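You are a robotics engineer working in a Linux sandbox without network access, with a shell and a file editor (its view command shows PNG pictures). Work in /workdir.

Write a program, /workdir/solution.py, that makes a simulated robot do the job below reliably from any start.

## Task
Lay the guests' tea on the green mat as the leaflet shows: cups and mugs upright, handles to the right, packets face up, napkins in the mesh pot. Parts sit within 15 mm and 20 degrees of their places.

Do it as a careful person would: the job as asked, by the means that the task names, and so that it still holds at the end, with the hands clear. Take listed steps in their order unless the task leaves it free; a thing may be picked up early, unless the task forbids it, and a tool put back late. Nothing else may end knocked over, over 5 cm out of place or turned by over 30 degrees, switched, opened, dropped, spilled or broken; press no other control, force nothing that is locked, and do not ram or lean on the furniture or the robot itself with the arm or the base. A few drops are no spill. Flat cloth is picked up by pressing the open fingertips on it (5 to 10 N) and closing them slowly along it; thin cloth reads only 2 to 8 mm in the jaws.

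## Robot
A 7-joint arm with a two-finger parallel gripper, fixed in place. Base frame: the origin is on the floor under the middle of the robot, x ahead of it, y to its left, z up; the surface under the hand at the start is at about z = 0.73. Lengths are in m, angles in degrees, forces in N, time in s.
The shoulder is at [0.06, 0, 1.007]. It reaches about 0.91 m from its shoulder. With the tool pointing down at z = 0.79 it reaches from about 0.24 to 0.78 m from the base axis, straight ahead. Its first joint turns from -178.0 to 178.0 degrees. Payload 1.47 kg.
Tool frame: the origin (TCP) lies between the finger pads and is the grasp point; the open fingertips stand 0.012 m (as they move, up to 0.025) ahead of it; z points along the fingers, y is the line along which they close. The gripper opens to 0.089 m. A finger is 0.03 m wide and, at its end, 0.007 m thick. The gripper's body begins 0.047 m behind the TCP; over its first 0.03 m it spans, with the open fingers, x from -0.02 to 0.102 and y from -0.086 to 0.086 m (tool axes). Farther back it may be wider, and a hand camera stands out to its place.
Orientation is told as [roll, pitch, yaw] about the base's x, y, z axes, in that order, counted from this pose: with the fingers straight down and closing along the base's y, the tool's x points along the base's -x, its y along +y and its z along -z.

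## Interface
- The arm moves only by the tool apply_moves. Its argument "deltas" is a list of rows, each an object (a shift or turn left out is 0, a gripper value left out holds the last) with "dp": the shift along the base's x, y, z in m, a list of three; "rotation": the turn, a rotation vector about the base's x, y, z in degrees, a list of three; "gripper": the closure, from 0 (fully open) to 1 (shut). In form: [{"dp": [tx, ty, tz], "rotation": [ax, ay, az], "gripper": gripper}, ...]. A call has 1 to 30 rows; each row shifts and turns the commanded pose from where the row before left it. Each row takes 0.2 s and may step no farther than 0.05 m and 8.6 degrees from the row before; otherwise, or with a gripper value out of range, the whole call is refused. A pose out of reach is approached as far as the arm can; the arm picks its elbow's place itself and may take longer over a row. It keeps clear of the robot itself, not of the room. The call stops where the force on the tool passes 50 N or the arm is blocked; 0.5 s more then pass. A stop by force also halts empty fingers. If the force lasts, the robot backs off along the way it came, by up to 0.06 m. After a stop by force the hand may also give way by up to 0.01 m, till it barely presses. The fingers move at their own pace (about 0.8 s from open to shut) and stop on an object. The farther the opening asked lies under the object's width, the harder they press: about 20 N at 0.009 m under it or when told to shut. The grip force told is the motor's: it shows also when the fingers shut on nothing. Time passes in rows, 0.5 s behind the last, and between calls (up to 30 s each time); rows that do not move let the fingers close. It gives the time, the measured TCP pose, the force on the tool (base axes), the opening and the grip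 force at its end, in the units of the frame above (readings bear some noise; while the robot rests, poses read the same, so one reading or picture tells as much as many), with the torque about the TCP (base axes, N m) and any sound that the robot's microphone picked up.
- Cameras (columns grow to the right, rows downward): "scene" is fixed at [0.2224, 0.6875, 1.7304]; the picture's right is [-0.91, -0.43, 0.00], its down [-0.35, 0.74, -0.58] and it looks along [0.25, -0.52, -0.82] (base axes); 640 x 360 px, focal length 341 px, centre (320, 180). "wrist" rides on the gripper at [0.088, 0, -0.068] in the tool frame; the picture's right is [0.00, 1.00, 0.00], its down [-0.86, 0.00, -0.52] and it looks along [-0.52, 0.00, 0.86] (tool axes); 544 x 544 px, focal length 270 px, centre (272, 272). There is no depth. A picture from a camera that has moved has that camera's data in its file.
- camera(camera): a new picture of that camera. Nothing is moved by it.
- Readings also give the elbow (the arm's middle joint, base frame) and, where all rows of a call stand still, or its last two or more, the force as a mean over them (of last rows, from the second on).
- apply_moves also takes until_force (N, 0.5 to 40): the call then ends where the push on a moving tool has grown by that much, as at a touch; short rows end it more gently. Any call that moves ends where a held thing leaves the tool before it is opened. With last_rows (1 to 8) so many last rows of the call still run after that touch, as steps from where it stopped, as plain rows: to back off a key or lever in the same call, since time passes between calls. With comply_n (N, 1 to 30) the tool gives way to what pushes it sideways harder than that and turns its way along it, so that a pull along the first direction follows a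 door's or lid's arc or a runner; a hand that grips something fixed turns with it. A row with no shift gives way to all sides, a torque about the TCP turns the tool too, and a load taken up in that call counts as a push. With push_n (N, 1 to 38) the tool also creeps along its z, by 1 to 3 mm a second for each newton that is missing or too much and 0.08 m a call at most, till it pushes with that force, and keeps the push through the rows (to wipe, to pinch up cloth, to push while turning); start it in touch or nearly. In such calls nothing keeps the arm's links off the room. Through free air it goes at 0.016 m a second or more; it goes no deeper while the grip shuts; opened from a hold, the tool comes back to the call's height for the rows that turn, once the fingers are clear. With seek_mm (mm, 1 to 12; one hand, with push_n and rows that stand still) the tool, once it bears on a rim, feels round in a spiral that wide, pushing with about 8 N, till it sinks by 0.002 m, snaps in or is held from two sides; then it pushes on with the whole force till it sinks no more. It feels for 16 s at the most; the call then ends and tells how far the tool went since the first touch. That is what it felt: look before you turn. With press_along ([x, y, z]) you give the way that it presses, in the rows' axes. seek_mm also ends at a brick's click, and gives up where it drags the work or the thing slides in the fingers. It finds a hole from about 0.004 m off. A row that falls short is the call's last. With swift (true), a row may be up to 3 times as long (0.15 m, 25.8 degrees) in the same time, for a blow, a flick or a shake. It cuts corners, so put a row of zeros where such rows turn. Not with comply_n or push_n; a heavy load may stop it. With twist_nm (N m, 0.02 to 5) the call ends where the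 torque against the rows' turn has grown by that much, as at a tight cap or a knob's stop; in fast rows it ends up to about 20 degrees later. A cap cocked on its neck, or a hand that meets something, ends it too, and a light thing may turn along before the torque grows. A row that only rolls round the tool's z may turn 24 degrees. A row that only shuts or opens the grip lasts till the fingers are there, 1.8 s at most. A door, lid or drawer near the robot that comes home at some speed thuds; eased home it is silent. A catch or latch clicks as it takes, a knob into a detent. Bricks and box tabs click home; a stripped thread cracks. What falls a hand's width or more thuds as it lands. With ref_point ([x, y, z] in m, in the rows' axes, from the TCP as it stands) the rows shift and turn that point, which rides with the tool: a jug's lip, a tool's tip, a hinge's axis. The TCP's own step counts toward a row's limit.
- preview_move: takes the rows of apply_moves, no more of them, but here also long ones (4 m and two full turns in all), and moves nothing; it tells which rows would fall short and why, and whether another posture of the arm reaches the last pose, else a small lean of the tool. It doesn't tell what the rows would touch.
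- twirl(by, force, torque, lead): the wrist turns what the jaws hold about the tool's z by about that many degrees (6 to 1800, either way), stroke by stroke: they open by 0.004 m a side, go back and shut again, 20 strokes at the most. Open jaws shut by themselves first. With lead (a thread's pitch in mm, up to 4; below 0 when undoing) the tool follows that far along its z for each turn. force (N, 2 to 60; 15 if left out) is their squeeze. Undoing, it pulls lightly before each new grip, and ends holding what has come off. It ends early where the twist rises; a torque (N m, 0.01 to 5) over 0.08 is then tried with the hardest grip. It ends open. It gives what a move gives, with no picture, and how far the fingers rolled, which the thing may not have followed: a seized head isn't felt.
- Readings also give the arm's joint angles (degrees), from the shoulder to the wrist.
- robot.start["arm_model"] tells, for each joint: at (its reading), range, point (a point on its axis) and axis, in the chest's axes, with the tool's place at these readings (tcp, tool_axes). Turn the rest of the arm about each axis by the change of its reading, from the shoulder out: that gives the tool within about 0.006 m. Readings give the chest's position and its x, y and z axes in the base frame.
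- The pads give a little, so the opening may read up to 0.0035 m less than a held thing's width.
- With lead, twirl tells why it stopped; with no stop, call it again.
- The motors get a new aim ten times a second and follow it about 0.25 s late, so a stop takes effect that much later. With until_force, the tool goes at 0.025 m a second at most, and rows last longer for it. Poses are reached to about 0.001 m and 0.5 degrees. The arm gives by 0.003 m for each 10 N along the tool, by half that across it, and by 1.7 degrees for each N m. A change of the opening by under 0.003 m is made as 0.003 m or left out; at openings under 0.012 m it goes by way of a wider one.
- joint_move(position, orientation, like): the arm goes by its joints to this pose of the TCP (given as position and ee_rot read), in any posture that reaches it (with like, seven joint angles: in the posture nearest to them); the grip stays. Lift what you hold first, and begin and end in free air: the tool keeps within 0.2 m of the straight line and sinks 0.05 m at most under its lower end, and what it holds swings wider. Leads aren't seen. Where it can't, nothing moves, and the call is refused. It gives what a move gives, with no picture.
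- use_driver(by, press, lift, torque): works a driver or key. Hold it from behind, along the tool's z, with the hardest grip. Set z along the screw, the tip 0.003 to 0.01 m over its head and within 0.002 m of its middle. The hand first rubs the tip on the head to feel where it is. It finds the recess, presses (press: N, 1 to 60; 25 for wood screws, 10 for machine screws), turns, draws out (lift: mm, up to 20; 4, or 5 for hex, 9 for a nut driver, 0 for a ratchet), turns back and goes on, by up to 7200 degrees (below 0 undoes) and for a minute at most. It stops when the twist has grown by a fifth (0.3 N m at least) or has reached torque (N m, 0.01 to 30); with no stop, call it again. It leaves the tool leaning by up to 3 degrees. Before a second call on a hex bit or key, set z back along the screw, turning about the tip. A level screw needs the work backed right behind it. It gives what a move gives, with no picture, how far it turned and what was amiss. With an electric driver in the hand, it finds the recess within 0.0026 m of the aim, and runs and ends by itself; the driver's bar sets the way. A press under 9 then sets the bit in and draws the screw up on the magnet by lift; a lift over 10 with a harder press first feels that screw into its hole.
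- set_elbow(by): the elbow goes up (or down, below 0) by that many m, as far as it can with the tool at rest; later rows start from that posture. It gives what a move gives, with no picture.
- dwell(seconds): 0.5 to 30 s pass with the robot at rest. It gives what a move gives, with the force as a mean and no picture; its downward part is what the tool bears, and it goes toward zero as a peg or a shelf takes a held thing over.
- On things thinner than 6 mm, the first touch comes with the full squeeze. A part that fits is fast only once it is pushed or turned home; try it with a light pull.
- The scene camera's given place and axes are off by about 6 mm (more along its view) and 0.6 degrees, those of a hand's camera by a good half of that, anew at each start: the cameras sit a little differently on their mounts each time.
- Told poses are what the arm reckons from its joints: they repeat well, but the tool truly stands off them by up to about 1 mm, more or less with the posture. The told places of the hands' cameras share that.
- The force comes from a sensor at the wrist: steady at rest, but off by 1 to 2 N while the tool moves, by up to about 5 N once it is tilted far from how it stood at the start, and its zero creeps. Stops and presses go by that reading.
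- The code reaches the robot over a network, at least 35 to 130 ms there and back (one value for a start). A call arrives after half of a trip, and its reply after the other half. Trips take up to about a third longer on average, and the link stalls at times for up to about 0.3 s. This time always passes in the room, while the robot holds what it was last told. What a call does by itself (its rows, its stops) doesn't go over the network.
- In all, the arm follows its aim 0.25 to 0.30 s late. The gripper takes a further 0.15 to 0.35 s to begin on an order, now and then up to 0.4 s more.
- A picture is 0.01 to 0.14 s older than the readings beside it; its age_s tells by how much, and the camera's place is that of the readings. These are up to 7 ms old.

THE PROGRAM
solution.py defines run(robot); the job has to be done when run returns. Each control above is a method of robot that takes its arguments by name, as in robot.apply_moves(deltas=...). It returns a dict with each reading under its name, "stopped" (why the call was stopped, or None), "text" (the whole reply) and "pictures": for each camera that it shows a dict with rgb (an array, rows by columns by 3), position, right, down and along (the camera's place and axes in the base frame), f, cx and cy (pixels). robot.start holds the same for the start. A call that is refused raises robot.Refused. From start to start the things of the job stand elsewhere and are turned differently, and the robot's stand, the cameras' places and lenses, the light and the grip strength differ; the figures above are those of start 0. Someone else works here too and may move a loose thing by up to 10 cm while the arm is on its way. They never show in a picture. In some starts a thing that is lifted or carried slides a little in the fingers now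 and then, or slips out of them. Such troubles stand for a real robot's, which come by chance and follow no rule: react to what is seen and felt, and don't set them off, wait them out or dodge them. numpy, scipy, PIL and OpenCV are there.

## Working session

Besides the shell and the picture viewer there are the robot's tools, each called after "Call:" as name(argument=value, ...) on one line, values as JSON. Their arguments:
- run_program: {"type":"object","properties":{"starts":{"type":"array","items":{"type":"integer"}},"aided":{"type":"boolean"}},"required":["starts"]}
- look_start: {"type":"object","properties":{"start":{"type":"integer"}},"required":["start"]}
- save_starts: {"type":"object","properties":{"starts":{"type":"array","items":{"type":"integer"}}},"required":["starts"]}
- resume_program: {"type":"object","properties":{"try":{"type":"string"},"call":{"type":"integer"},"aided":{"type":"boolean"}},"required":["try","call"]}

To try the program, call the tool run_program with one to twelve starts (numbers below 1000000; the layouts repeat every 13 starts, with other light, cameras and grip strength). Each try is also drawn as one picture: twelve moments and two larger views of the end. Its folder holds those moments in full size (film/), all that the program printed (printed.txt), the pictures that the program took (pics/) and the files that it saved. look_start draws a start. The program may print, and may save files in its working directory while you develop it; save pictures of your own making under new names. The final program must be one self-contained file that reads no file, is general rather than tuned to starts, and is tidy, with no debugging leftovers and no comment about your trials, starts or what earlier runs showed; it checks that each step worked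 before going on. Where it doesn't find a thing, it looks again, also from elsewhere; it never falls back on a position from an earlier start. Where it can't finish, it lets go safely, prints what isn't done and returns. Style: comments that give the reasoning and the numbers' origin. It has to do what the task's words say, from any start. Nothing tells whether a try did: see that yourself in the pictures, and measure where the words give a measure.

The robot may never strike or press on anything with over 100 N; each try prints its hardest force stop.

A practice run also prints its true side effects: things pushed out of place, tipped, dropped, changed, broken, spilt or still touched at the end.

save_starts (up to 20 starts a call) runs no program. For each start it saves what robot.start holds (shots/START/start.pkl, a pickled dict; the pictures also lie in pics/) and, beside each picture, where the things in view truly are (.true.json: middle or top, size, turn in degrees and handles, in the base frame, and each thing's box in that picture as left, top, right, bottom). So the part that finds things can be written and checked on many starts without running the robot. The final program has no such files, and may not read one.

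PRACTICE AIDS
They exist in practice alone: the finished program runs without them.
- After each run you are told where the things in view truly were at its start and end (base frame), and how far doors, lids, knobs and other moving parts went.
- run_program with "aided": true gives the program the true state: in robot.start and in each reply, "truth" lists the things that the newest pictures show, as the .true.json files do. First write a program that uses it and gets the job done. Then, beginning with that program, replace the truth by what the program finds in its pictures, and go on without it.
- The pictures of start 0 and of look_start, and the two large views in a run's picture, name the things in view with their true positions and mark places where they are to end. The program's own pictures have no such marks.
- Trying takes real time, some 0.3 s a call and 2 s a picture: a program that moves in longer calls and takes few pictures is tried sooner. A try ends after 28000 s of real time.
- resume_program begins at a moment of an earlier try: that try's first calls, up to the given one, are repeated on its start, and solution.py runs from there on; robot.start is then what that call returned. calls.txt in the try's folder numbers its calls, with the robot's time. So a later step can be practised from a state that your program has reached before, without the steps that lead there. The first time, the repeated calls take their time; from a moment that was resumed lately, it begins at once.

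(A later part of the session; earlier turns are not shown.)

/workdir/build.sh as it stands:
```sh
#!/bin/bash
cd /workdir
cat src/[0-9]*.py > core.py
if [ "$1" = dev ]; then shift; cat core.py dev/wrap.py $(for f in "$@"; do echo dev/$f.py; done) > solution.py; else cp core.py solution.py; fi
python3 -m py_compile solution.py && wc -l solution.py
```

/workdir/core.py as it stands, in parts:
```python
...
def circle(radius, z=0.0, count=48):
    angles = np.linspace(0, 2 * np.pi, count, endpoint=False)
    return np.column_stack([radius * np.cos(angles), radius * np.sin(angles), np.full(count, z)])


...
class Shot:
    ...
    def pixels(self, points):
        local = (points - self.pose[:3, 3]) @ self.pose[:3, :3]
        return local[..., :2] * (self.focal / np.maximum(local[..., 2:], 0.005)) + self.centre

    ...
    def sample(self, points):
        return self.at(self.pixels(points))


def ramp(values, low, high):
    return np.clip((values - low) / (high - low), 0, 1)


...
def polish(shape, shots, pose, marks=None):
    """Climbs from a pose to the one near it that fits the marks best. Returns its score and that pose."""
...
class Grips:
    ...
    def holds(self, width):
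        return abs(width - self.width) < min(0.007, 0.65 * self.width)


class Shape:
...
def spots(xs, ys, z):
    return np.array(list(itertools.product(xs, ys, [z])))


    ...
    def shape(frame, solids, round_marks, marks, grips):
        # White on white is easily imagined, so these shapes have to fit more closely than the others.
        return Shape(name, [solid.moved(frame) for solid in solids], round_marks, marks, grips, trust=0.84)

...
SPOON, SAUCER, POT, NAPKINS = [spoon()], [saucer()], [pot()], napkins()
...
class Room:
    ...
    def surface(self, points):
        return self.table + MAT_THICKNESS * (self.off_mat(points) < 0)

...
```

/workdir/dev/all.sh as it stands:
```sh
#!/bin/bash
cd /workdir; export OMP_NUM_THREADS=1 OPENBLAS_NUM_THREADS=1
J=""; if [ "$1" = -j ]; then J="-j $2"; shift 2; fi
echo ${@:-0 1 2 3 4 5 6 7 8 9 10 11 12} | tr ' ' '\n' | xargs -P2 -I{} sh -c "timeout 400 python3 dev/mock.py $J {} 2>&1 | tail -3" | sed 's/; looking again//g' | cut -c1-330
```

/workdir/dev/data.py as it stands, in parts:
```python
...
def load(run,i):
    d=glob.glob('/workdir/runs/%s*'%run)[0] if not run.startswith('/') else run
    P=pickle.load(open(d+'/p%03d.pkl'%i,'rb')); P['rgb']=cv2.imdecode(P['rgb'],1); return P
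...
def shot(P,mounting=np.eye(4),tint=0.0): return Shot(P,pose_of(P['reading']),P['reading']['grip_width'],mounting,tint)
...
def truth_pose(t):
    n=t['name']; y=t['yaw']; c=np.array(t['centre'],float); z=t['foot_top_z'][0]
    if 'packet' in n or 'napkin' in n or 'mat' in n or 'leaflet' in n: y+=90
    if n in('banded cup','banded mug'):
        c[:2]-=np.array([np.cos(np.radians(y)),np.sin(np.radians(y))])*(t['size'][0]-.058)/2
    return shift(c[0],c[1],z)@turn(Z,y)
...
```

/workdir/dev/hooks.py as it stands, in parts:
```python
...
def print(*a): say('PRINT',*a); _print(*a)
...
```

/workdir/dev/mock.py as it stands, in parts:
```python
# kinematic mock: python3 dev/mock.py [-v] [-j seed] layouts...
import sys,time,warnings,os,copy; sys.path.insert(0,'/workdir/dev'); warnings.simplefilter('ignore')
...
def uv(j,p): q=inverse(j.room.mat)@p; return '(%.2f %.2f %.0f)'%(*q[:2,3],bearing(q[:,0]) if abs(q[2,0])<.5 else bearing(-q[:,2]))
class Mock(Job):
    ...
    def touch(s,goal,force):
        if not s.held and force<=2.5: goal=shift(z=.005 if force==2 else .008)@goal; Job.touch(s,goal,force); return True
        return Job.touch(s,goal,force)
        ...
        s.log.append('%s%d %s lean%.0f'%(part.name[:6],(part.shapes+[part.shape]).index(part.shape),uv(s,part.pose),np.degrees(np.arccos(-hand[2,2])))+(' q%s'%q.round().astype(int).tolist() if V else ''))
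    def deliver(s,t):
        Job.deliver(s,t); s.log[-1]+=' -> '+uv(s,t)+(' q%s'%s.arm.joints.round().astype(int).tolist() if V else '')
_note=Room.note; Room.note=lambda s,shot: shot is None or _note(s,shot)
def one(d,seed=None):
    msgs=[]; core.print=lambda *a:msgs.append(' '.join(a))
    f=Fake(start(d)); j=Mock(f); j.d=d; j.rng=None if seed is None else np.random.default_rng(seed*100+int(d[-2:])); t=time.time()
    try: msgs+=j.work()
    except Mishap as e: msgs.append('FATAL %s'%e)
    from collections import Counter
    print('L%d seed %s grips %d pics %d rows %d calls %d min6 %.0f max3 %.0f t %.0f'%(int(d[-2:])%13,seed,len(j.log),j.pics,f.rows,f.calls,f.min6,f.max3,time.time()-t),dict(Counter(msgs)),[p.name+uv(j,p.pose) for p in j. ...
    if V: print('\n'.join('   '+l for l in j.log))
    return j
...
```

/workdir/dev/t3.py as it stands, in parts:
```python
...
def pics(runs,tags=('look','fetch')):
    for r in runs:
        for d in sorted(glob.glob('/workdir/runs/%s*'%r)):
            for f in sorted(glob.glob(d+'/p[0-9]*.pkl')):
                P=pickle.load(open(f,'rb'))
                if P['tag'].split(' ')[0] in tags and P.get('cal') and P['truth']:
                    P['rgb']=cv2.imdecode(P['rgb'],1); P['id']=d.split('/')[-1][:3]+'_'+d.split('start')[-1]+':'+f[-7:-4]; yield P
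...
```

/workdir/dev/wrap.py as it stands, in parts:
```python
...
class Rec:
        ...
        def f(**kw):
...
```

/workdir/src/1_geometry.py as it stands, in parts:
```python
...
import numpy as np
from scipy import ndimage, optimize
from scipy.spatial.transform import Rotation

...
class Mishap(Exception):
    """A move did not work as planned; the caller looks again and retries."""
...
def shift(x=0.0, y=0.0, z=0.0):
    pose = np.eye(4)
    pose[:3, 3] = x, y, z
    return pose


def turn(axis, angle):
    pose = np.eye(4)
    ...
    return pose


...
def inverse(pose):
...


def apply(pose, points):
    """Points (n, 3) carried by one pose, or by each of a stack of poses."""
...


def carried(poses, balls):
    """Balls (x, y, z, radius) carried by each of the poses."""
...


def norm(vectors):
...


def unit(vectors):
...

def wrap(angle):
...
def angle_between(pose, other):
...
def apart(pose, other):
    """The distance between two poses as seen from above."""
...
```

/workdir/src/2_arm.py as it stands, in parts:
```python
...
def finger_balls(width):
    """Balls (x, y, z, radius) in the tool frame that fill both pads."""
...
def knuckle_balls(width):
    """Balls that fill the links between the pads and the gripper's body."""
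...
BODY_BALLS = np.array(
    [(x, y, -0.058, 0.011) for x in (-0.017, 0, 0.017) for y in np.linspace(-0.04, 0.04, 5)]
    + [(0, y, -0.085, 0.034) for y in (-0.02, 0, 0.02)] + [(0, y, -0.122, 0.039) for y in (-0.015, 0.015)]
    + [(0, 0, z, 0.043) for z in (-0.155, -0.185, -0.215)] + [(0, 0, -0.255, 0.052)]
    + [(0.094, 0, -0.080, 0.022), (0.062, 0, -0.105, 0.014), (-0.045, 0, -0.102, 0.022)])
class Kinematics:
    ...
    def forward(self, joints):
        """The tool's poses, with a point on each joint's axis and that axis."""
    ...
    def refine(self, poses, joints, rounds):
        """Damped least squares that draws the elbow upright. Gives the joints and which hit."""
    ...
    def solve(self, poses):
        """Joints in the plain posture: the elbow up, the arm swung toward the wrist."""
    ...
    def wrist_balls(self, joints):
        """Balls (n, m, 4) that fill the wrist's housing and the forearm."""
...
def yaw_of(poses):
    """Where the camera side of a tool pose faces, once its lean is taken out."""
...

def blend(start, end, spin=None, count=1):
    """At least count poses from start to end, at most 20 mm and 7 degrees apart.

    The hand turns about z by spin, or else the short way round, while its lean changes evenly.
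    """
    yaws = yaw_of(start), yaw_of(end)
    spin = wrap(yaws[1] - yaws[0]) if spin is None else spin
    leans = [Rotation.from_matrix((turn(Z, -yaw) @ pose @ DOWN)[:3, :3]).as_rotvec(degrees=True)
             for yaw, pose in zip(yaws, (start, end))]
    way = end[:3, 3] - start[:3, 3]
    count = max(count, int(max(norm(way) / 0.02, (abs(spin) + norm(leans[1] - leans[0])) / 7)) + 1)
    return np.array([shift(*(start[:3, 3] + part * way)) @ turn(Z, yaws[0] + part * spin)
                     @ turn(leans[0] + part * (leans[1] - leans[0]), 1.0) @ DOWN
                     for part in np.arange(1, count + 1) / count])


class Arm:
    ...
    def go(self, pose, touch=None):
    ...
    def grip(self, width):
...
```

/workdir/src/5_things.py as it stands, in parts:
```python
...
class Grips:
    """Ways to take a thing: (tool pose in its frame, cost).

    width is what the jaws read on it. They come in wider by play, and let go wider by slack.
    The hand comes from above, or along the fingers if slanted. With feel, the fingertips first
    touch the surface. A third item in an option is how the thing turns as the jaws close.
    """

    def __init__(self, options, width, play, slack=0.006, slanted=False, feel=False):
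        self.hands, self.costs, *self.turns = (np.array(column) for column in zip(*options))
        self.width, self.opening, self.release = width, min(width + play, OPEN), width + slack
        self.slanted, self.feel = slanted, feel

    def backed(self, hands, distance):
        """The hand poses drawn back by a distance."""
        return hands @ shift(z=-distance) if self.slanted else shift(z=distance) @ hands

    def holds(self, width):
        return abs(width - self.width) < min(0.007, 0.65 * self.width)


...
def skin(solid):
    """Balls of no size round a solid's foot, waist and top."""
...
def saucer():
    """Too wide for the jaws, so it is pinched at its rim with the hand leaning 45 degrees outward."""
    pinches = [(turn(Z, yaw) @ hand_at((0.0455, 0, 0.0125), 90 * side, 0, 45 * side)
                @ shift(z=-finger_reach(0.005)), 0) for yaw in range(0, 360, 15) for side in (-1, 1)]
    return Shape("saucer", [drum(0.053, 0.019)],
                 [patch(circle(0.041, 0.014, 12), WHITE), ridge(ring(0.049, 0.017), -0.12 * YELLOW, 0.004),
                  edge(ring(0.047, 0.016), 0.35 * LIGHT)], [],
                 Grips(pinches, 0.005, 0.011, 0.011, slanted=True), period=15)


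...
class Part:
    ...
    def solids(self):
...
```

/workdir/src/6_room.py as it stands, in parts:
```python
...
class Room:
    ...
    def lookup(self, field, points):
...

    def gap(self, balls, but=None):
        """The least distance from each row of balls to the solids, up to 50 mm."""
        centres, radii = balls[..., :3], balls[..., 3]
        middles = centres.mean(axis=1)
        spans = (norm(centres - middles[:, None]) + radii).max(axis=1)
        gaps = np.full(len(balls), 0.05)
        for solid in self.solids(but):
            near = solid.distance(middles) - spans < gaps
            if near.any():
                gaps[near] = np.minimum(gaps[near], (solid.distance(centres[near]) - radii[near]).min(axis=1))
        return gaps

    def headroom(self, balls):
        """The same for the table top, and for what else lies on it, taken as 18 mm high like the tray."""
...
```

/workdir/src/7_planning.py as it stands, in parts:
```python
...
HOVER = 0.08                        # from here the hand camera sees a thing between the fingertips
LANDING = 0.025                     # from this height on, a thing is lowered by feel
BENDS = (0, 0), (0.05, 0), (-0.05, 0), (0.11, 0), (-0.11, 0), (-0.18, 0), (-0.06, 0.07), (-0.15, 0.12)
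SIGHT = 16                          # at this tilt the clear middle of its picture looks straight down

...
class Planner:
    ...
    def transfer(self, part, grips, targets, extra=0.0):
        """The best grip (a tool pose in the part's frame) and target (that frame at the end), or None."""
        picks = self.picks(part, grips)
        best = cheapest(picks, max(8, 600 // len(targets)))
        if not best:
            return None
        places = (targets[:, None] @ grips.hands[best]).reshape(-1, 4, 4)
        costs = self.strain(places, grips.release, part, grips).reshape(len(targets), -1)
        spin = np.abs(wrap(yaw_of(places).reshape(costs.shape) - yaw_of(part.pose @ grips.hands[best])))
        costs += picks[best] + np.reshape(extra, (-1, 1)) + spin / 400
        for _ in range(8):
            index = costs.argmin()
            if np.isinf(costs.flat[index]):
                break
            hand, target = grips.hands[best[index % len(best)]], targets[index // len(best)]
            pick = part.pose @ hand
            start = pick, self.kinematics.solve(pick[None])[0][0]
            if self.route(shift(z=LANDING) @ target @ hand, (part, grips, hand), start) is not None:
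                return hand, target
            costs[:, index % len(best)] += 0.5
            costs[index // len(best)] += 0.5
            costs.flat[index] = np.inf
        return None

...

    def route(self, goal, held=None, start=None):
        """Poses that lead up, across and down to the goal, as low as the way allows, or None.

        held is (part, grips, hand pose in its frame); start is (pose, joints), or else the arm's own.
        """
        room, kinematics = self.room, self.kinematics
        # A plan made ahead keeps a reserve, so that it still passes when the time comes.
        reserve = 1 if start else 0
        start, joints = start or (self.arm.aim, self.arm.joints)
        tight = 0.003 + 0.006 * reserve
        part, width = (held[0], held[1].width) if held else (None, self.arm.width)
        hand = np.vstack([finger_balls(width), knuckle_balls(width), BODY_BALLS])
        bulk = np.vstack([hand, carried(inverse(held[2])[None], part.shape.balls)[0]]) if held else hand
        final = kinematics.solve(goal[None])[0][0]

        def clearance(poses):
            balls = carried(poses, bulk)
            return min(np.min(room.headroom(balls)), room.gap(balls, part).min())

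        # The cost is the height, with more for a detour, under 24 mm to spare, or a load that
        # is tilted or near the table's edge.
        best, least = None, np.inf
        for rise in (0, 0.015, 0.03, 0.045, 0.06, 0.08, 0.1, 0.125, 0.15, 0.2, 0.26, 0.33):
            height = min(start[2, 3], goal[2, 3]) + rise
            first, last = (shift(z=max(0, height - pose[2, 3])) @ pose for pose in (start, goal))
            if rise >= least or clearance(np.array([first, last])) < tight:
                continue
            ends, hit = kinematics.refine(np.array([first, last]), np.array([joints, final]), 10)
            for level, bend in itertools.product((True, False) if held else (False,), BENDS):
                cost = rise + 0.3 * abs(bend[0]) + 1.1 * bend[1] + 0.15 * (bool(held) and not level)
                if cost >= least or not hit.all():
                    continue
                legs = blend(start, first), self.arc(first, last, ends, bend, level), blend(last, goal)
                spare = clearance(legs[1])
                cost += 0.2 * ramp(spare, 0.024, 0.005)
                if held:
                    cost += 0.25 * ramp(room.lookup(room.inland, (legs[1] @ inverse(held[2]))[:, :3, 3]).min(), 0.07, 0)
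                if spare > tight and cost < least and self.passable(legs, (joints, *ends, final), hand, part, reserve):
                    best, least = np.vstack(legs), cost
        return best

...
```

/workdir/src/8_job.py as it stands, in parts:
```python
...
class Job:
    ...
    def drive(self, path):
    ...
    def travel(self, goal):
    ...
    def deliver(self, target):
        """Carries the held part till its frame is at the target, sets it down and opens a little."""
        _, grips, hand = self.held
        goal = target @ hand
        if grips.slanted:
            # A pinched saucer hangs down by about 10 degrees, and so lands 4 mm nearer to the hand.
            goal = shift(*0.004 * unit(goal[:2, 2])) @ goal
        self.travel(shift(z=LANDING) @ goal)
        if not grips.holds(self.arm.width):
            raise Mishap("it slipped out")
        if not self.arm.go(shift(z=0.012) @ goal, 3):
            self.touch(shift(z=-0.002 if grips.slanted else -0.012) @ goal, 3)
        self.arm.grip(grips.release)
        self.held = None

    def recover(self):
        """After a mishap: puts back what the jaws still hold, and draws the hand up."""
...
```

```bash
cd /workdir && cp -r src /tmp/src_v2 && python3 - <<'E'
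s=open('src/7_planning.py').read()
i=s.index("    def route(self")
s=s[:i]+'''    def route(self, goal, held=None, start=None):
        """Poses that lead to the goal, or with a load to right above it. None if there is no way.

        held is (part, grips, hand pose in its frame); start is (pose, joints), or else the arm's own.
        """
        ahead = start is not None
        start = start or (self.arm.aim, self.arm.joints)
        end = goal, self.kinematics.solve(goal[None])[0][0]
        plans = [([start, end], False, 2.0)]
        if held:
            # A load should stay level, and be tipped only over the free spot where it is to land.
            plans.insert(0, ([start, end], True, 1.3))
            level = shift(*(goal - start[0])[:3, 3]) @ blend(start[0], goal)[0]
            level[:3, :3] = (turn(Z, yaw_of(goal) - yaw_of(start[0])) @ start[0])[:3, :3]
            level[:3, 3] = goal[:3, 3]
            joints, hit = self.kinematics.solve(level[None])
            if hit[0] and angle_between(level, goal) > 45:
                plans.insert(0, ([start, (level, joints[0]), end], True, 1.0))
        best, least = None, np.inf
        for stops, level, weight in plans:
            legs = [self.arc(*stops[k:k + 2], level) for k in range(len(stops) - 1)]
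            line, guess = (np.concatenate([[first], *column]) for first, column in zip(start, zip(*legs)))
            cost, path = Course(self, held, line, guess, ahead).best()
            if weight * cost < least:
                best, least = path, weight * cost
                if ahead:
                    break
        return best

    def arc(self, start, end, level):
        """The poses and joints on the way that turns the joints evenly. With level, the lean changes evenly too."""
        change = end[1] - start[1]
        # The hand turns the way round that keeps the last joint within its range.
        spin = change[0] - change[6]
        spin += wrap(yaw_of(end[0]) - yaw_of(start[0]) - spin)
        poses = blend(start[0], end[0], spin, int(np.abs(change).sum() / 10) + 1)
        parts = np.arange(1, len(poses) + 1)[:, None] / len(poses)
        joints = start[1] + parts * change
        swung = self.kinematics.forward(joints)[0]
        poses[:-1, :2, 3] = swung[:-1, :2, 3]
        if not level:
            poses[:-1, :3, :3] = swung[:-1, :3, :3]
        return poses, joints


class Course:
    """The best way along a line of hand poses, which may be left sideways and upward.

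    A load is kept low and over the table, so that it comes to no harm if it slips.
    """

    SPARE = 0.02
    SIDEWAYS = np.linspace(-0.21, 0.21, 29)
    RISES = 0, 0.008, 0.018, 0.03, 0.045, 0.06, 0.08, 0.105, 0.135, 0.17, 0.21, 0.26, 0.32

    def __init__(self, planner, held, line, joints, ahead):
        self.room, self.kinematics, self.line, self.joints = planner.room, planner.kinematics, line, joints
        # A plan made ahead keeps a reserve, so that it still passes when the time comes.
        self.reserve = int(ahead)
        self.part, width = (held[0], held[1].width) if held else (None, planner.arm.width)
        self.fingers = np.vstack([finger_balls(width), knuckle_balls(width)])
        if held:
            self.load = carried(inverse(held[2])[None], self.part.shape.balls)[0]
            # It must not drag even if it slides down till the pads just hold its top.
            hold = apply(line[0], self.load[:, :3])[:, 2].max() - apply(line[0], self.fingers[:, :3])[:, 2].min()
            self.sag = np.clip(hold + 0.006 - self.SPARE, 0, 0.025)

    def groups(self, poses):
        """The balls of the fingers, of the gripper's body and, last, of the load."""
        groups = [carried(poses, self.fingers), carried(poses, BODY_BALLS)]
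        return groups + [carried(shift(z=-self.sag) @ poses, self.load)] if self.part else groups

    def risks(self, poses):
        """The cost of a metre's way at each pose, with the load's height counted apart."""
        groups = self.groups(poses)
        spare = np.min([(self.room.gap(balls, self.part, self.SPARE), *self.room.headroom(balls)) for balls in groups],
                       axis=(0, 1))
        risks = np.where(spare > 0.003 + 0.003 * self.reserve, 25 * ramp(spare, self.SPARE - 0.001, 0.003) ** 2, np.inf)
        if not self.part:
            return risks, 1.0
        drop = groups[-1][..., 2].min(axis=1) + self.sag - self.room.table
        inland = self.room.lookup(self.room.inland, groups[-1][..., :3].mean(axis=1))
        return risks, 1 + (drop / 0.04) ** 2 + 10 * ramp(inland, 0.07, 0)

    def followed(self, poses, guess, margin):
        """The joints for the poses, which of them the arm can take with a margin (degrees), and the wrist's room."""
        joints, hit = self.kinematics.refine(poses, guess, 8)
        # The elbow and the wrist stay bent, as far as they are at the start.
        least = np.minimum(np.add((25, 13), margin + 2 * self.reserve), self.joints[0, [3, 5]] - 2)
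        hit &= (joints[:, [3, 5]] > least).all(axis=1)
        return joints, hit, self.room.gap(self.kinematics.wrist_balls(joints), self.part, 0.03)

    def lattice(self):
        """For each pose of the line and each step sideways: the pose at its best height, the joints and the cost."""
        chord = (self.line[-1] - self.line[0])[:3, 3] * (1, 1, 0)
        side = unit(np.cross(chord, Z) if norm(chord) > 0.03 else (self.line[0, :3, 3] - self.kinematics.shoulder) * (1, 1, 0))
        lows = self.line.copy()
        floor = self.room.mat[2, 3] + self.SPARE
        lift = floor - np.hstack([balls[..., 2] - balls[..., 3] for balls in self.groups(lows)]).min(axis=1)
        lows[:, 2, 3] += lift if self.part else np.maximum(lift, 0)
        lows = (np.array([shift(*step * side) for step in self.SIDEWAYS]) @ lows[:, None]).reshape(-1, 4, 4)
        poses, joints = lows.copy(), np.repeat(self.joints, len(self.SIDEWAYS), axis=0)
        costs, open_ones = np.full(len(lows), np.inf), np.arange(len(lows))
        for rise in self.RISES:
            raised = shift(z=rise) @ lows[open_ones]
            risks, plain = self.risks(raised)
            plain = plain + rise / 0.1 + np.zeros(len(raised))
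            totals, tracks = risks + plain, joints[open_ones]
            better = totals < costs[open_ones]
            if better.any():
                tracks[better], hit, room = self.followed(raised[better], tracks[better], 1)
                # The wrist needs more room than the hand, since the arm picks its elbow's place itself.
                totals[better] += np.where(hit & (room > 0.002), 25 * ramp(room, 0.03, 0.004) ** 2
                                           + 4 * ramp(tracks[better, 5], 26, 14), np.inf)
                better = totals < costs[open_ones]
                chosen = open_ones[better]
                poses[chosen], joints[chosen], costs[chosen] = raised[better], tracks[better], totals[better]
            open_ones = open_ones[costs[open_ones] > plain + 0.5]
            if not len(open_ones):
                break
        return poses, joints, costs

    def best(self):
        """The cost and the poses of the best way that passes a closer check, or (inf, None)."""
        poses, joints, costs = self.lattice()
        index = np.arange(len(poses)).reshape(len(self.line), -1)
        links = (index[:-1], index[1:]), (index[:, :-1], index[:, 1:]), (index[:-1, :-1], index[1:, 1:]), (index[:-1, 1:], index[1:, :-1])
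        here, there = (np.concatenate([link[end].ravel() for link in links]) for end in (0, 1))
        # A step that only turns the hand takes as long as one of 15 mm.
        lengths = np.maximum(norm((poses[here] - poses[there])[:, :3, 3]), 0.015)
        lengths[np.abs(joints[here] - joints[there]).max(axis=1) > 24 - 4 * self.reserve] = np.inf
        first, last = index[[0, -1], len(self.SIDEWAYS) // 2]
        for _ in range(4):
            graph = sparse.csr_matrix((lengths * (costs[here] + costs[there]), (here, there)), (len(poses),) * 2)
            totals, onward = sparse.csgraph.dijkstra(graph, False, last, return_predecessors=True)
            if np.isinf(totals[first]):
                break
            nodes = [first]
            while nodes[-1] != last:
                nodes.append(onward[nodes[-1]])
            path, faults = self.walk(poses[nodes], joints[nodes])
            if not faults.any():
                return totals[first], path
            costs[np.array(nodes)[faults]] += 50
        return np.inf, None

    def walk(self, poses, joints):
        """The rows from the line's start through the poses to its end, and the poses near which they do not pass."""
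        # It rises before it comes to what is in the way, and sinks only behind it.
        poses[:, 2, 3] = ndimage.maximum_filter1d(poses[:, 2, 3], 3) if self.part else np.maximum(
            poses[:, 2, 3], ndimage.maximum_filter1d(poses[:, 2, 3] - 0.015, 3))
        stops, guesses = [self.line[0], *poses, self.line[-1]], [self.joints[0], *joints, self.joints[-1]]
        legs = [blend(*stops[k:k + 2], step=0.03) for k in range(len(stops) - 1)]
        guess = np.vstack([np.linspace(*guesses[k:k + 2], len(leg) + 1)[1:] for k, leg in enumerate(legs)])
        path, leg_of = np.vstack(legs), np.repeat(np.arange(len(legs)), [len(leg) for leg in legs])
        _, passes, room = self.followed(path, guess, 0)
        passes &= room > min(0.012, room[0] - 0.004, room[-1] - 0.004)
        # Straight up from the start and down to the end there is no less room than at these.
        across = (leg_of > 0) & (leg_of < len(legs) - 1)
        passes[across] &= np.isfinite(self.risks(path[across])[0])
        faults = np.isin(np.arange(len(poses)), np.r_[leg_of[~passes], leg_of[~passes] - 1])
        return path[leg_of < len(legs) - 1] if self.part else path, faults
'''
s=s.replace('''            level = shift(*(goal - start[0])[:3, 3]) @ blend(start[0], goal)[0]
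            level[:3, :3] = (turn(Z, yaw_of(goal) - yaw_of(start[0])) @ start[0])[:3, :3]
''','''            level = turn(Z, yaw_of(goal) - yaw_of(start[0])) @ start[0]
''')
s=s.replace('''LANDING = 0.025                     # from this height on, a thing is lowered by feel
BENDS = (0, 0), (0.05, 0), (-0.05, 0), (0.11, 0), (-0.11, 0), (-0.18, 0), (-0.06, 0.07), (-0.15, 0.12)
''','')
s=s.replace("self.route(shift(z=LANDING) @ target @ hand, (part","self.route(target @ hand, (part")
open('src/7_planning.py','w').write(s)

s=open('src/1_geometry.py').read()
s=s.replace("from scipy import ndimage, optimize\n","from scipy import ndimage, optimize, sparse\n")
open('src/1_geometry.py','w').write(s)
s=open('src/2_arm.py').read()
s=s.replace('''def blend(start, end, spin=None, count=1):
    """At least count poses from start to end, at most 20 mm and 7 degrees apart.''','''def blend(start, end, spin=None, count=1, step=0.02):
    """At least count poses from start to end, at most a step and 7 degrees apart.''').replace("norm(way) / 0.02, (abs","norm(way) / step, (abs")
open('src/2_arm.py','w').write(s)
s=open('src/6_room.py').read()
s=s.replace('''    def gap(self, balls, but=None):
        """The least distance from each row of balls to the solids, up to 50 mm."""''','''    def gap(self, balls, but=None, most=0.05):
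        """The least distance from each row of balls to the solids, as far as it is under most."""''').replace("np.full(len(balls), 0.05)","np.full(len(balls), most)")
open('src/6_room.py','w').write(s)
s=open('src/8_job.py').read()
old=s[s.index("        self.travel(shift(z=LANDING) @ goal)"):s.index("        self.arm.grip(grips.release)\n        self.held = None\n\n    def recover")]
s=s.replace(old,'''        self.travel(goal)
        if not grips.holds(self.arm.width):
            raise Mishap("it slipped out")
        if not self.arm.go(shift(z=0.012) @ goal, 3):
            self.touch(shift(z=-0.002 if grips.slanted else -0.012) @ goal, 3)
        # If it has slid in the jaws it lands early, but by no more than the pads' length.
        if (self.arm.pose - goal)[2, 3] > 0.042:
            self.arm.go(shift(z=0.02) @ self.arm.aim)
            raise Mishap("it met something on the way down")
''')
open('src/8_job.py','w').write(s)

s=open('dev/mock.py').read()
s=s.replace('''    def deliver(s,t):
        Job.deliver(s,t); s.log[-1]+=' -> '+uv(s,t)+''','''    def drive(s,path):
        if s.held:
            P=s.held[0]; B=apply(np.array(path)@inverse(s.held[2]),P.shape.balls[:,:3])[...,2].min(axis=1)-s.room.table
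            s.carry=' h %.0f/%.0f/%.0f n%d'%(1e3*B[:8].max(),1e3*B.mean(),1e3*B.max(),len(B)); s.H+=B.tolist(); s.H0.append(B[:8].max())
            s.tracks.append((P.name,(np.array(path)@inverse(s.held[2]))[:,:3,3],B))
        Job.drive(s,path)
    H=[];H0=[];tracks=[]
    def deliver(s,t):
        Job.deliver(s,t); s.log[-1]+=' -> '+uv(s,t)+s.carry+''')
s=s.replace("min6 %.0f max3 %.0f t %.0f'%(","min6 %.0f max3 %.0f h0 %.0f h %.0f/%.0f t %.0f'%(").replace("f.min6,f.max3,time","f.min6,f.max3,1e3*np.mean(j.H0),1e3*np.mean(j.H),1e3*np.percentile(j.H,90),time")
open('dev/mock.py','w').write(s)
E
./build.sh && OMP_NUM_THREADS=1 timeout 500 python3 dev/mock.py -v 2 2>&1 | tail -32 | sed -E 's/ q\[[^]]*\]//g' | cut -c1-170
```

```text
1825 solution.py
L2 seed None grips 25 pics 57 rows 3260 calls 544 min6 12 max3 66 h0 48 h 48/67 t 52 {} []
   spoon0 (0.10 0.11 160) lean0 -> (0.18 -0.29 -90) h 24/28/42 n26
   orange0 (0.05 -0.35 1) lean0 -> (0.08 0.07 0) h 44/32/44 n24
   purple0 (0.07 -0.44 -10) lean0 -> (0.08 0.00 0) h 44/33/44 n24
   blue p0 (0.08 -0.26 3) lean0 -> (0.08 -0.07 0) h 26/26/26 n11
   mug1 (0.01 0.28 -180) lean0 -> (0.05 -0.32 -120) h 67/52/67 n46
   mug1 (0.05 -0.32 -120) lean30 -> (0.04 -0.35 -120) h 51/49/51 n36
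   mug3 (0.05 -0.32 -120) lean30 -> (0.04 -0.34 -120) h 51/49/51 n37
   mug0 (0.05 -0.32 60) lean0 -> (0.08 -0.15 -90) h 49/48/49 n24
   mug1 (0.01 0.37 -174) lean0 -> (-0.09 0.09 120) h 67/59/67 n23
   mug1 (-0.09 0.09 120) lean30 -> (-0.11 0.12 120) h 51/49/51 n38
   mug3 (-0.09 0.09 120) lean30 -> (-0.10 0.12 120) h 51/49/51 n37
   mug0 (-0.09 0.09 -60) lean0 -> (0.08 0.17 -90) h 49/48/49 n18
   saucer0 (-0.10 -0.29 -0) lean45 -> (-0.08 0.14 -30) h 24/24/24 n27
   saucer0 (-0.10 -0.45 -0) lean45 -> (-0.08 -0.10 30) h 42/27/42 n20
   cup1 (-0.10 0.28 176) lean30 -> (-0.01 -0.35 -150) h 67/56/67 n87
   cup3 (0.01 -0.34 -150) lean30 -> (-0.02 -0.36 -150) h 49/49/51 n50
   cup0 (0.01 -0.34 30) lean15 -> (-0.08 -0.10 -90) h 42/47/60 n27
   cup1 (-0.10 0.37 -174) lean30 -> (-0.01 -0.35 -150) h 67/59/109 n90
   cup3 (0.01 -0.34 -150) lean30 -> (-0.02 -0.36 -150) h 49/49/51 n49
   cup0 (0.01 -0.34 30) lean0 -> (-0.08 0.14 -90) h 39/51/69 n37
   spoon0 (0.18 -0.29 -90) lean15 -> (-0.08 -0.18 0) h 24/25/32 n24
   spoon0 (0.31 0.33 -177) lean30 -> (0.15 -0.27 -135) h 85/64/105 n51
   spoon0 (0.15 -0.27 -135) lean15 -> (-0.08 0.07 0) h 24/32/54 n29
   pot0 (0.13 0.28 -0) lean0 -> (-0.05 0.00 0) h 58/55/58 n22
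   napkin1 (0.27 -0.33 122) lean45 -> (-0.05 0.00 180) h 47/45/130 n42
```

```bash
cd /workdir && python3 - <<'E'
s=open('src/7_planning.py').read()
s=s.replace('''            self.sag = np.clip(hold + 0.006 - self.SPARE, 0, 0.025)
''','''            self.sag = np.clip(hold + 0.006 - self.SPARE, held[1].droop, 0.025)
''')
open('src/7_planning.py','w').write(s)
s=open('src/5_things.py').read()
s=s.replace('''    touch the surface. A third item in an option is how the thing turns as the jaws close.
    """

    def __init__(self, options, width, play, slack=0.006, slanted=False, feel=False):''','''    touch the surface. A lifted thing hangs lower by droop. A third item in an option is how the
    thing turns as the jaws close.
    """

    def __init__(self, options, width, play, slack=0.006, slanted=False, feel=False, droop=0.0):''').replace("self.slanted, self.feel = slanted, feel","self.slanted, self.feel, self.droop = slanted, feel, droop").replace("0.011, 0.011, slanted=True)","0.011, 0.011, slanted=True, droop=0.012)")
open('src/5_things.py','w').write(s)
s=open('dev/mock.py').read()
s=s.replace("    return j\nif __name__","""    im=np.zeros((500,800,3),np.uint8); im[:]=(40,40,40); r=j.room
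    def px(p): q=apply(inverse(r.mat),np.atleast_2d(p)); return np.column_stack([480-q[:,1]*700,330-q[:,0]*700]).astype(np.int32)
    for c in px(r.cells[r.top]): cv2.circle(im,tuple(c.tolist()),1,(40,60,90),-1)
    for c in px(r.cells[r.top&(r.free==0)]): cv2.circle(im,tuple(c.tolist()),1,(110,110,110),-1)
    for so in r.solids():
        if so.reach<.5: cv2.polylines(im,[cv2.convexHull(px(skin(so)[:,:3]))],True,(255,255,255),1)
    for n,T,B in j.tracks:
        q=px(T)
        for a,b,h in zip(q,q[1:],B[1:]): cv2.line(im,tuple(a.tolist()),tuple(b.tolist()),(0,255,0) if h<.04 else (0,255,255) if h<.07 else (0,128,255) if h<.1 else (0,0,255),1)
    cv2.imwrite('/tmp/track%d.png'%(int(d[-2:])%13),im)
    return j
if __name__""")
open('dev/mock.py','w').write(s)
E
./build.sh && time dev/all.sh
```

```text
1826 solution.py
L0 seed None grips 26 pics 59 rows 3196 calls 544 min6 20 max3 57 h0 44 h 46/67 t 55 {} []
L1 seed None grips 26 pics 60 rows 3295 calls 564 min6 23 max3 64 h0 49 h 48/67 t 57 {'mishap there is no free way': 1} []
L2 seed None grips 25 pics 57 rows 3263 calls 544 min6 12 max3 66 h0 49 h 48/67 t 50 {} []
L3 seed None grips 24 pics 55 rows 3088 calls 527 min6 19 max3 59 h0 47 h 49/67 t 50 {} []
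L4 seed None grips 26 pics 60 rows 3132 calls 530 min6 23 max3 62 h0 44 h 46/62 t 55 {} []
L5 seed None grips 26 pics 59 rows 3219 calls 548 min6 20 max3 61 h0 44 h 46/67 t 56 {} []
L7 seed None grips 25 pics 56 rows 3213 calls 540 min6 20 max3 71 h0 46 h 49/67 t 53 {} []
L6 seed None grips 27 pics 62 rows 3196 calls 519 min6 20 max3 48 h0 47 h 47/67 t 64 {'draw': 1} []
L8 seed None grips 24 pics 54 rows 2949 calls 482 min6 24 max3 53 h0 50 h 48/67 t 49 {} []
L9 seed None grips 25 pics 57 rows 3107 calls 528 min6 13 max3 49 h0 47 h 47/67 t 53 {} []
L10 seed None grips 25 pics 57 rows 3256 calls 548 min6 20 max3 58 h0 47 h 48/67 t 54 {} []
L11 seed None grips 23 pics 52 rows 2994 calls 521 min6 16 max3 50 h0 48 h 49/67 t 47 {} []
L12 seed None grips 24 pics 55 rows 3099 calls 530 min6 23 max3 57 h0 47 h 47/67 t 49 {} []
real	6m13.576s
user	11m33.740s
sys	0m3.825s
```

```bash
cd /workdir && python3 -c "
import cv2,numpy as np
I=[cv2.imread('/tmp/track%d.png'%i) for i in (1,6,8,9)]
cv2.imwrite('view/s.png',np.vstack([np.hstack(I[:2]),np.hstack(I[2:])]))"; OMP_NUM_THREADS=1 python3 - <<'E' 2>&1 | tail -8
import sys; sys.path.insert(0,'dev'); sys.argv=['x']
import mock,core,traceback
_r=mock.Mock.recover
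def r(s):
    print(''.join(traceback.format_tb(sys.exc_info()[2])[1:])[-420:]); print(s.log[-1],s.arm.joints.round(),s.held and s.held[0].name); _r(s)
mock.Mock.recover=r
mock.one([d for d in mock.SURVEYS if int(d[-2:])%13==1][0])
E
```

```text
  File "/workdir/core.py", line 1618, in approach
    self.travel(grips.backed(part.pose @ hand, HOVER))
    ~~~~~~~~~~~^^^^^^^^^^^^^^^^^^^^^^^^^^^^^^^^^^^^^^^
  File "/workdir/core.py", line 1605, in travel
    raise Mishap("there is no free way")

spoon0 (-0.09 0.02 0) lean15 -> (-0.08 -0.18 0) h 84/67/84 n12 [ 17.  43.  12.  72. -19.  52.  34.] None
L1 seed None grips 26 pics 60 rows 3295 calls 564 min6 23 max3 64 h0 49 h 48/67 t 64 {'mishap there is no free way': 1} []
```

View /workdir/view/s.png

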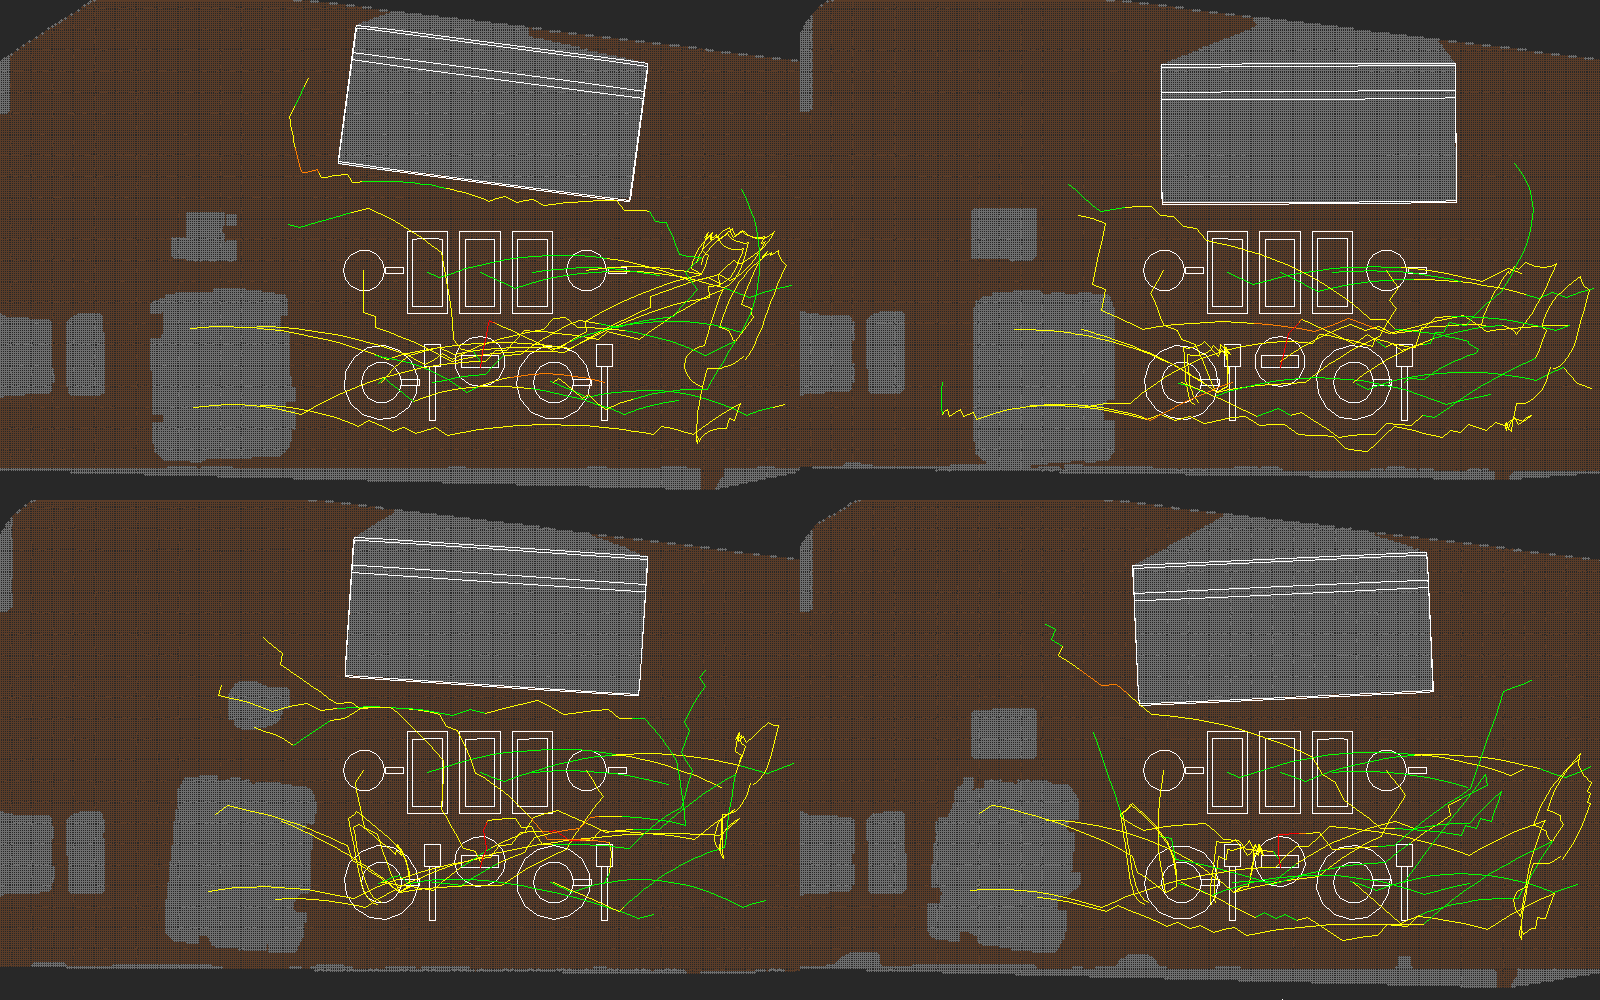

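```bash
cd /workdir && python3 - <<'E'
s=open('src/7_planning.py').read()
old=s[s.index("    def arc(self"):s.index("class Course")]
s=s.replace(old,'''    def arc(self, start, end, level):
        """The poses and joints on the way that turns the joints evenly.

        With level, the lean and the distance from the shoulder change evenly instead.
        """
        change = end[1] - start[1]
        # The hand turns the way round that keeps the last joint within its range.
        spin = change[0] - change[6]
        spin += wrap(yaw_of(end[0]) - yaw_of(start[0]) - spin)
        poses = blend(start[0], end[0], spin, int(np.abs(change).sum() / 12) + 1)
        parts = np.arange(1, len(poses) + 1)[:, None] / len(poses)
        joints = start[1] + parts * change
        if level:
            centre = self.kinematics.shoulder[:2]
            radii = np.linspace(norm(start[0][:2, 3] - centre), norm(end[0][:2, 3] - centre), len(poses) + 1)
            poses[:, :2, 3] = centre + radii[1:, None] * unit(poses[:, :2, 3] - centre)
        else:
            heights = poses[:-1, 2, 3].copy()
            poses[:-1] = self.kinematics.forward(joints)[0][:-1]
            poses[:-1, 2, 3] = heights
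        return poses, joints


''')
s=s.replace("10 * ramp(inland, 0.07, 0)","15 * ramp(inland, 0.10, 0.03)")
open('src/7_planning.py','w').write(s)
E
./build.sh; OMP_NUM_THREADS=1 python3 - <<'E' 2>&1 | tail -30 | cut -c1-200
import sys; sys.path.insert(0,'dev'); sys.argv=['x']
import mock,core,traceback,numpy as np
from core import *
_t=mock.Mock.travel
def t(s,goal):
    try: _t(s,goal)
    except Mishap:
        print('FAIL',s.arm.joints.round(),s.arm.kinematics.solve(goal[None]),goal[:3,3])
        pl=s.planner; start=(s.arm.aim,s.arm.joints); end=goal,pl.kinematics.solve(goal[None])[0][0]
        leg=pl.arc(start,end,False); line,guess=(np.concatenate([[f],c]) for f,c in zip(start,leg))
        C=Course(pl,s.held,line,guess,False); P,J,c=C.lattice()
        for row in c.reshape(len(line),-1)[::2]: print(''.join('#' if np.isinf(x) else str(min(9,int(x))) for x in row))
        raise
mock.Mock.travel=t
mock.one([d for d in mock.SURVEYS if int(d[-2:])%13==1][0])
E
```

```text
1833 solution.py
FAIL [ 18.  43.  10.  72. -17.  52.  33.] (array([[ 24.48437347,  68.11456683,  -2.87774898,  41.1303879 ,
        -20.70811692,  48.45408624,  48.96073304]]), array([ True])) [0.82312428 0.26949943 0.83943262]
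#######1111111111111111111111
#########11111112222222222222
###########111122222222222222
############2129#893333333334
#############59####9999999999
L1 seed None grips 26 pics 60 rows 3073 calls 551 min6 23 max3 62 h0 49 h 49/67 t 57 {'mishap there is no free way': 1} []
```

```bash
cd /workdir && cat dev/data.py | head -30; cat > dev/t10.py <<'E'
# spoon rim feature
import sys; sys.path.insert(0,'/workdir/dev')
from t3 import *
np.set_printoptions(precision=2,suppress=True,linewidth=200)
R=[]
for P in pics(sys.argv[1:],('look',)):
    if 'spoon' not in P['tag']: continue
    mat,mo,ti=P['cal']; s=shot(P,mo,ti); T=[t for t in P['truth'] if t['name']=='brass spoon']
    t=min(T,key=lambda t:norm(s.pixels(np.array([t['centre']]))[0]-(272,200))); tp=truth_pose(t)
    if 20<t['tilt']<160: continue
    tp[2,3]=t['centre'][2]-.003
    sc,p=max((polish(SPOON[0],[s],shift(*tp[:3,3])@turn(Z,t['yaw']+k)) for k in (0,180)),key=lambda x:x[0])
    prof=[s.sample(apply(p,circle(1,0,16)*(0.0155-d,0.0112-d,0)+(0.039,0,0.005))[None])[0,:,0] for d in (0,.0005,.001,.0015,.002,.003,.004)]
    h=np.median(s.sample(apply(p,spots(np.linspace(-.05,-.01,9),(0,),.004))[None])[0,:,0])
    R.append((t['tilt']>90,P['id'],sc,np.median(prof,axis=1)-h,np.median(np.max(prof[:4],axis=0)-prof[5])))
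for up in (0,1):
    r=[x for x in R if x[0]==up]; A=np.array([np.r_[x[3],x[4]] for x in r]); print(up,len(r))
    if len(r): print(np.percentile(A,(0,10,50,90,100),axis=0))
E
python3 dev/t10.py 014 015 016 017
```

```text
import sys,glob,pickle,numpy as np,cv2
sys.path.insert(0,'/workdir')
def load(run,i):
    d=glob.glob('/workdir/runs/%s*'%run)[0] if not run.startswith('/') else run
    P=pickle.load(open(d+'/p%03d.pkl'%i,'rb')); P['rgb']=cv2.imdecode(P['rgb'],1); return P
def start(run):
    d=glob.glob('/workdir/runs/%s*'%run)[0] if not run.startswith('/') else run
    return pickle.load(open(d+'/start.pkl','rb'))
SURVEYS=sorted(glob.glob('/workdir/runs/01[01]_start*'),key=lambda d:int(d.split('start')[1]))
def sheet(ims,cols,name='s'):
    h=max(i.shape[0] for i in ims); w=max(i.shape[1] for i in ims)
    ims=[np.pad(i if i.ndim==3 else np.dstack([i]*3),((0,h-i.shape[0]),(0,w-i.shape[1]),(0,0))) for i in ims]
    while len(ims)%cols: ims.append(np.zeros_like(ims[0]))
    cv2.imwrite('/workdir/view/%s.png'%name,np.vstack([np.hstack(ims[i:i+cols]) for i in range(0,len(ims),cols)])[:,:,::-1])
from core import *
def pose_of(r):
    p=shift(*r['position']); p[:3,:3]=Rotation.from_euler('xyz',r['ee_rot'],degrees=True).as_matrix(); return p@TOLD_ZERO
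def shot(P,mounting=np.eye(4),tint=0.0): return Shot(P,pose_of(P['reading']),P['reading']['grip_width'],mounting,tint)
def truths(d):
    T={}
    for f in sorted(glob.glob(d+'/p[0-9]*.pkl')):
        for t in pickle.load(open(f,'rb'))['truth'] or []: T[(t['name'],round(t['centre'][0],2),round(t['centre'][1],2))]=t
    return list(T.values())
def tint_of(S,mat):
    return np.nanmedian(np.concatenate([s.sample(grid(mat,.14,.19,.005)).reshape(-1,3) for s in S]),0)-MAT_COLOUR
def truth_pose(t):
    n=t['name']; y=t['yaw']; c=np.array(t['centre'],float); z=t['foot_top_z'][0]
    if 'packet' in n or 'napkin' in n or 'mat' in n or 'leaflet' in n: y+=90
    if n in('banded cup','banded mug'):
        c[:2]-=np.array([np.cos(np.radians(y)),np.sin(np.radians(y))])*(t['size'][0]-.058)/2
0 131
[[  nan   nan   nan   nan   nan   nan   nan -0.12]
 [  nan   nan   nan   nan   nan   nan   nan  0.08]
 [  nan   nan   nan   nan   nan   nan   nan  0.19]
 [  nan   nan   nan   nan   nan   nan   nan  0.35]
 [  nan   nan   nan   nan   nan   nan   nan  0.47]]
1 2
[[-0.41 -0.44 -0.49 -0.49 -0.48 -0.39 -0.26 -0.06]
 [-0.4  -0.44 -0.48 -0.49 -0.48 -0.39 -0.26 -0.06]
 [-0.37 -0.41 -0.45 -0.48 -0.48 -0.39 -0.25 -0.06]
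 [-0.35 -0.39 -0.43 -0.48 -0.48 -0.39 -0.24 -0.06]
 [-0.34 -0.38 -0.42 -0.48 -0.48 -0.39 -0.24 -0.06]]
```

```bash
cd /workdir && sed -i 's/np.median(/np.nanmedian(/g; s/np.percentile(A,(0,10,50,90,100),axis=0))/np.nanpercentile(A,(0,2,10,50,90,100),axis=0),[(x[1],round(x[2],2),round(x[4],2)) for x in sorted(r,key=lambda x:x[4])[:8]])/' dev/t10.py && python3 dev/t10.py 014 015 016 017 | sed 's/np.float[0-9]*//g'; python3 - <<'E'
import sys; sys.path.insert(0,'/workdir/dev')
from t3 import *
np.set_printoptions(precision=2,suppress=True,linewidth=200)
# fallen pot colours
lay=shift(z=.036)@turn(Y,90)@shift(z=-.044)   # pot frame -> lying with the rim toward +x
n=0
for P in pics(['017_start28'],('look','hunt')):
    t=[t for t in P['truth'] if 'pot' in t['name'] and t['tilt']>60]
    if not t or int(P['id'][-3:])>110: continue
    mat,mo,ti=P['cal']; s=shot(P,mo,ti); c=np.array(t[0]['centre']); eye=s.pose[:3,3]
    if unit(eye-c)[2]<.75: continue
    pose=shift(c[0],c[1],.730)@turn(Z,-91)
    a=np.radians(np.linspace(-50,50,11))
    f=lambda x,r=.036:s.sample(apply(pose,np.column_stack([np.full(11,x),r*np.sin(a),.036+r*np.cos(a)]))[None])[0]
    n+=1
    if n<5: print(P['id'],round(norm(eye-c),2),np.array([np.nanmedian(f(x),0)[0] for x in np.r_[-.050:-.029:.002,0,.03,.036:.051:.002]]),np.nanmedian(f(-.04),0),np.nanmedian(f(0),0),np.nanmedian(f(.043),0))
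print(n,t)
E
```

```text
0 131
[[-0.95 -0.81 -0.76 -0.76 -0.81 -0.91 -0.95 -0.12]
 [-0.5  -0.38 -0.43 -0.39 -0.43 -0.58 -0.61  0.01]
 [-0.36 -0.3  -0.3  -0.27 -0.25 -0.35 -0.38  0.08]
 [-0.18 -0.12 -0.08 -0.07 -0.07 -0.15 -0.18  0.19]
 [ 0.07  0.12  0.11  0.09  0.05 -0.03 -0.07  0.35]
 [ 0.41  0.38  0.32  0.28  0.18  0.06  0.    0.47]] [('016_24:109', (0.94), (-0.12)), ('017_32:071', (0.88), (-0.1)), ('017_32:057', (0.84), (-0.0)), ('017_32:068', (0.93), (0.02)), ('017_38:057', (0.92), (0.03)), ('017_32:056', (0.68), (0.03)), ('017_32:061', (0.93), (0.03)), ('017_32:064', (0.93), (0.03))]
1 2
[[-0.41 -0.44 -0.49 -0.49 -0.48 -0.39 -0.26 -0.06]
 [-0.41 -0.44 -0.49 -0.49 -0.48 -0.39 -0.26 -0.06]
 [-0.4  -0.44 -0.48 -0.49 -0.48 -0.39 -0.26 -0.06]
 [-0.37 -0.41 -0.45 -0.48 -0.48 -0.39 -0.25 -0.06]
 [-0.35 -0.39 -0.43 -0.48 -0.48 -0.39 -0.24 -0.06]
 [-0.34 -0.38 -0.42 -0.48 -0.48 -0.39 -0.24 -0.06]] [('017_32:094', (0.95), (-0.06)), ('017_32:093', (0.94), (-0.06))]
017_28:066 0.27 [-1.61 -1.66 -1.61 -1.68 -1.71 -1.62 -1.62 -1.63 -2.11 -1.85 -1.81 -1.77 -1.47 -1.42 -1.37 -1.55 -0.93 -0.58 -1.22 -1.23 -1.24] [-1.62 -0.01 -0.04] [-1.77  0.03 -0.  ] [-0.64  0.   -0.01]
017_28:067 0.4 [-1.61 -1.65 -1.57 -1.57 -1.69 -1.65 -1.64 -1.66 -2.01 -1.86 -1.83 -1.77 -1.47 -1.39 -1.48 -1.42 -0.85 -0.61 -0.98 -1.16 -1.17] [-1.65 -0.   -0.04] [-1.77  0.03  0.  ] [-0.72  0.01  0.01]
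017_28:068 0.34 [-1.65 -1.68 -1.7  -1.72 -1.74 -1.64 -1.65 -1.65 -1.86 -1.82 -1.85 -1.71 -1.59 -1.51 -1.66 -1.62 -1.11 -0.69 -1.28 -1.37 -1.36] [-1.64 -0.02 -0.04] [-1.71  0.   -0.  ] [-0.79 -0.01 -0.01]
017_28:069 0.36 [-1.42 -1.44 -1.47 -1.48 -1.62 -1.62 -1.64 -1.83 -2.03 -1.93 -1.88 -1.66 -1.78 -1.76 -1.73 -1.71 -0.8  -0.74 -1.41 -1.14 -1.1 ] [-1.62  0.01 -0.03] [-1.66  0.02 -0.01] [-0.68  0.   -0.01]
22 [{'name': 'small mesh pot', 'centre': [0.598, 0.301, 0.766], 'size': [0.072, 0.072, 0.088], 'yaw': 179.0, 'tilt': 90, 'foot_top_z': [0.715, 0.816]}]
```

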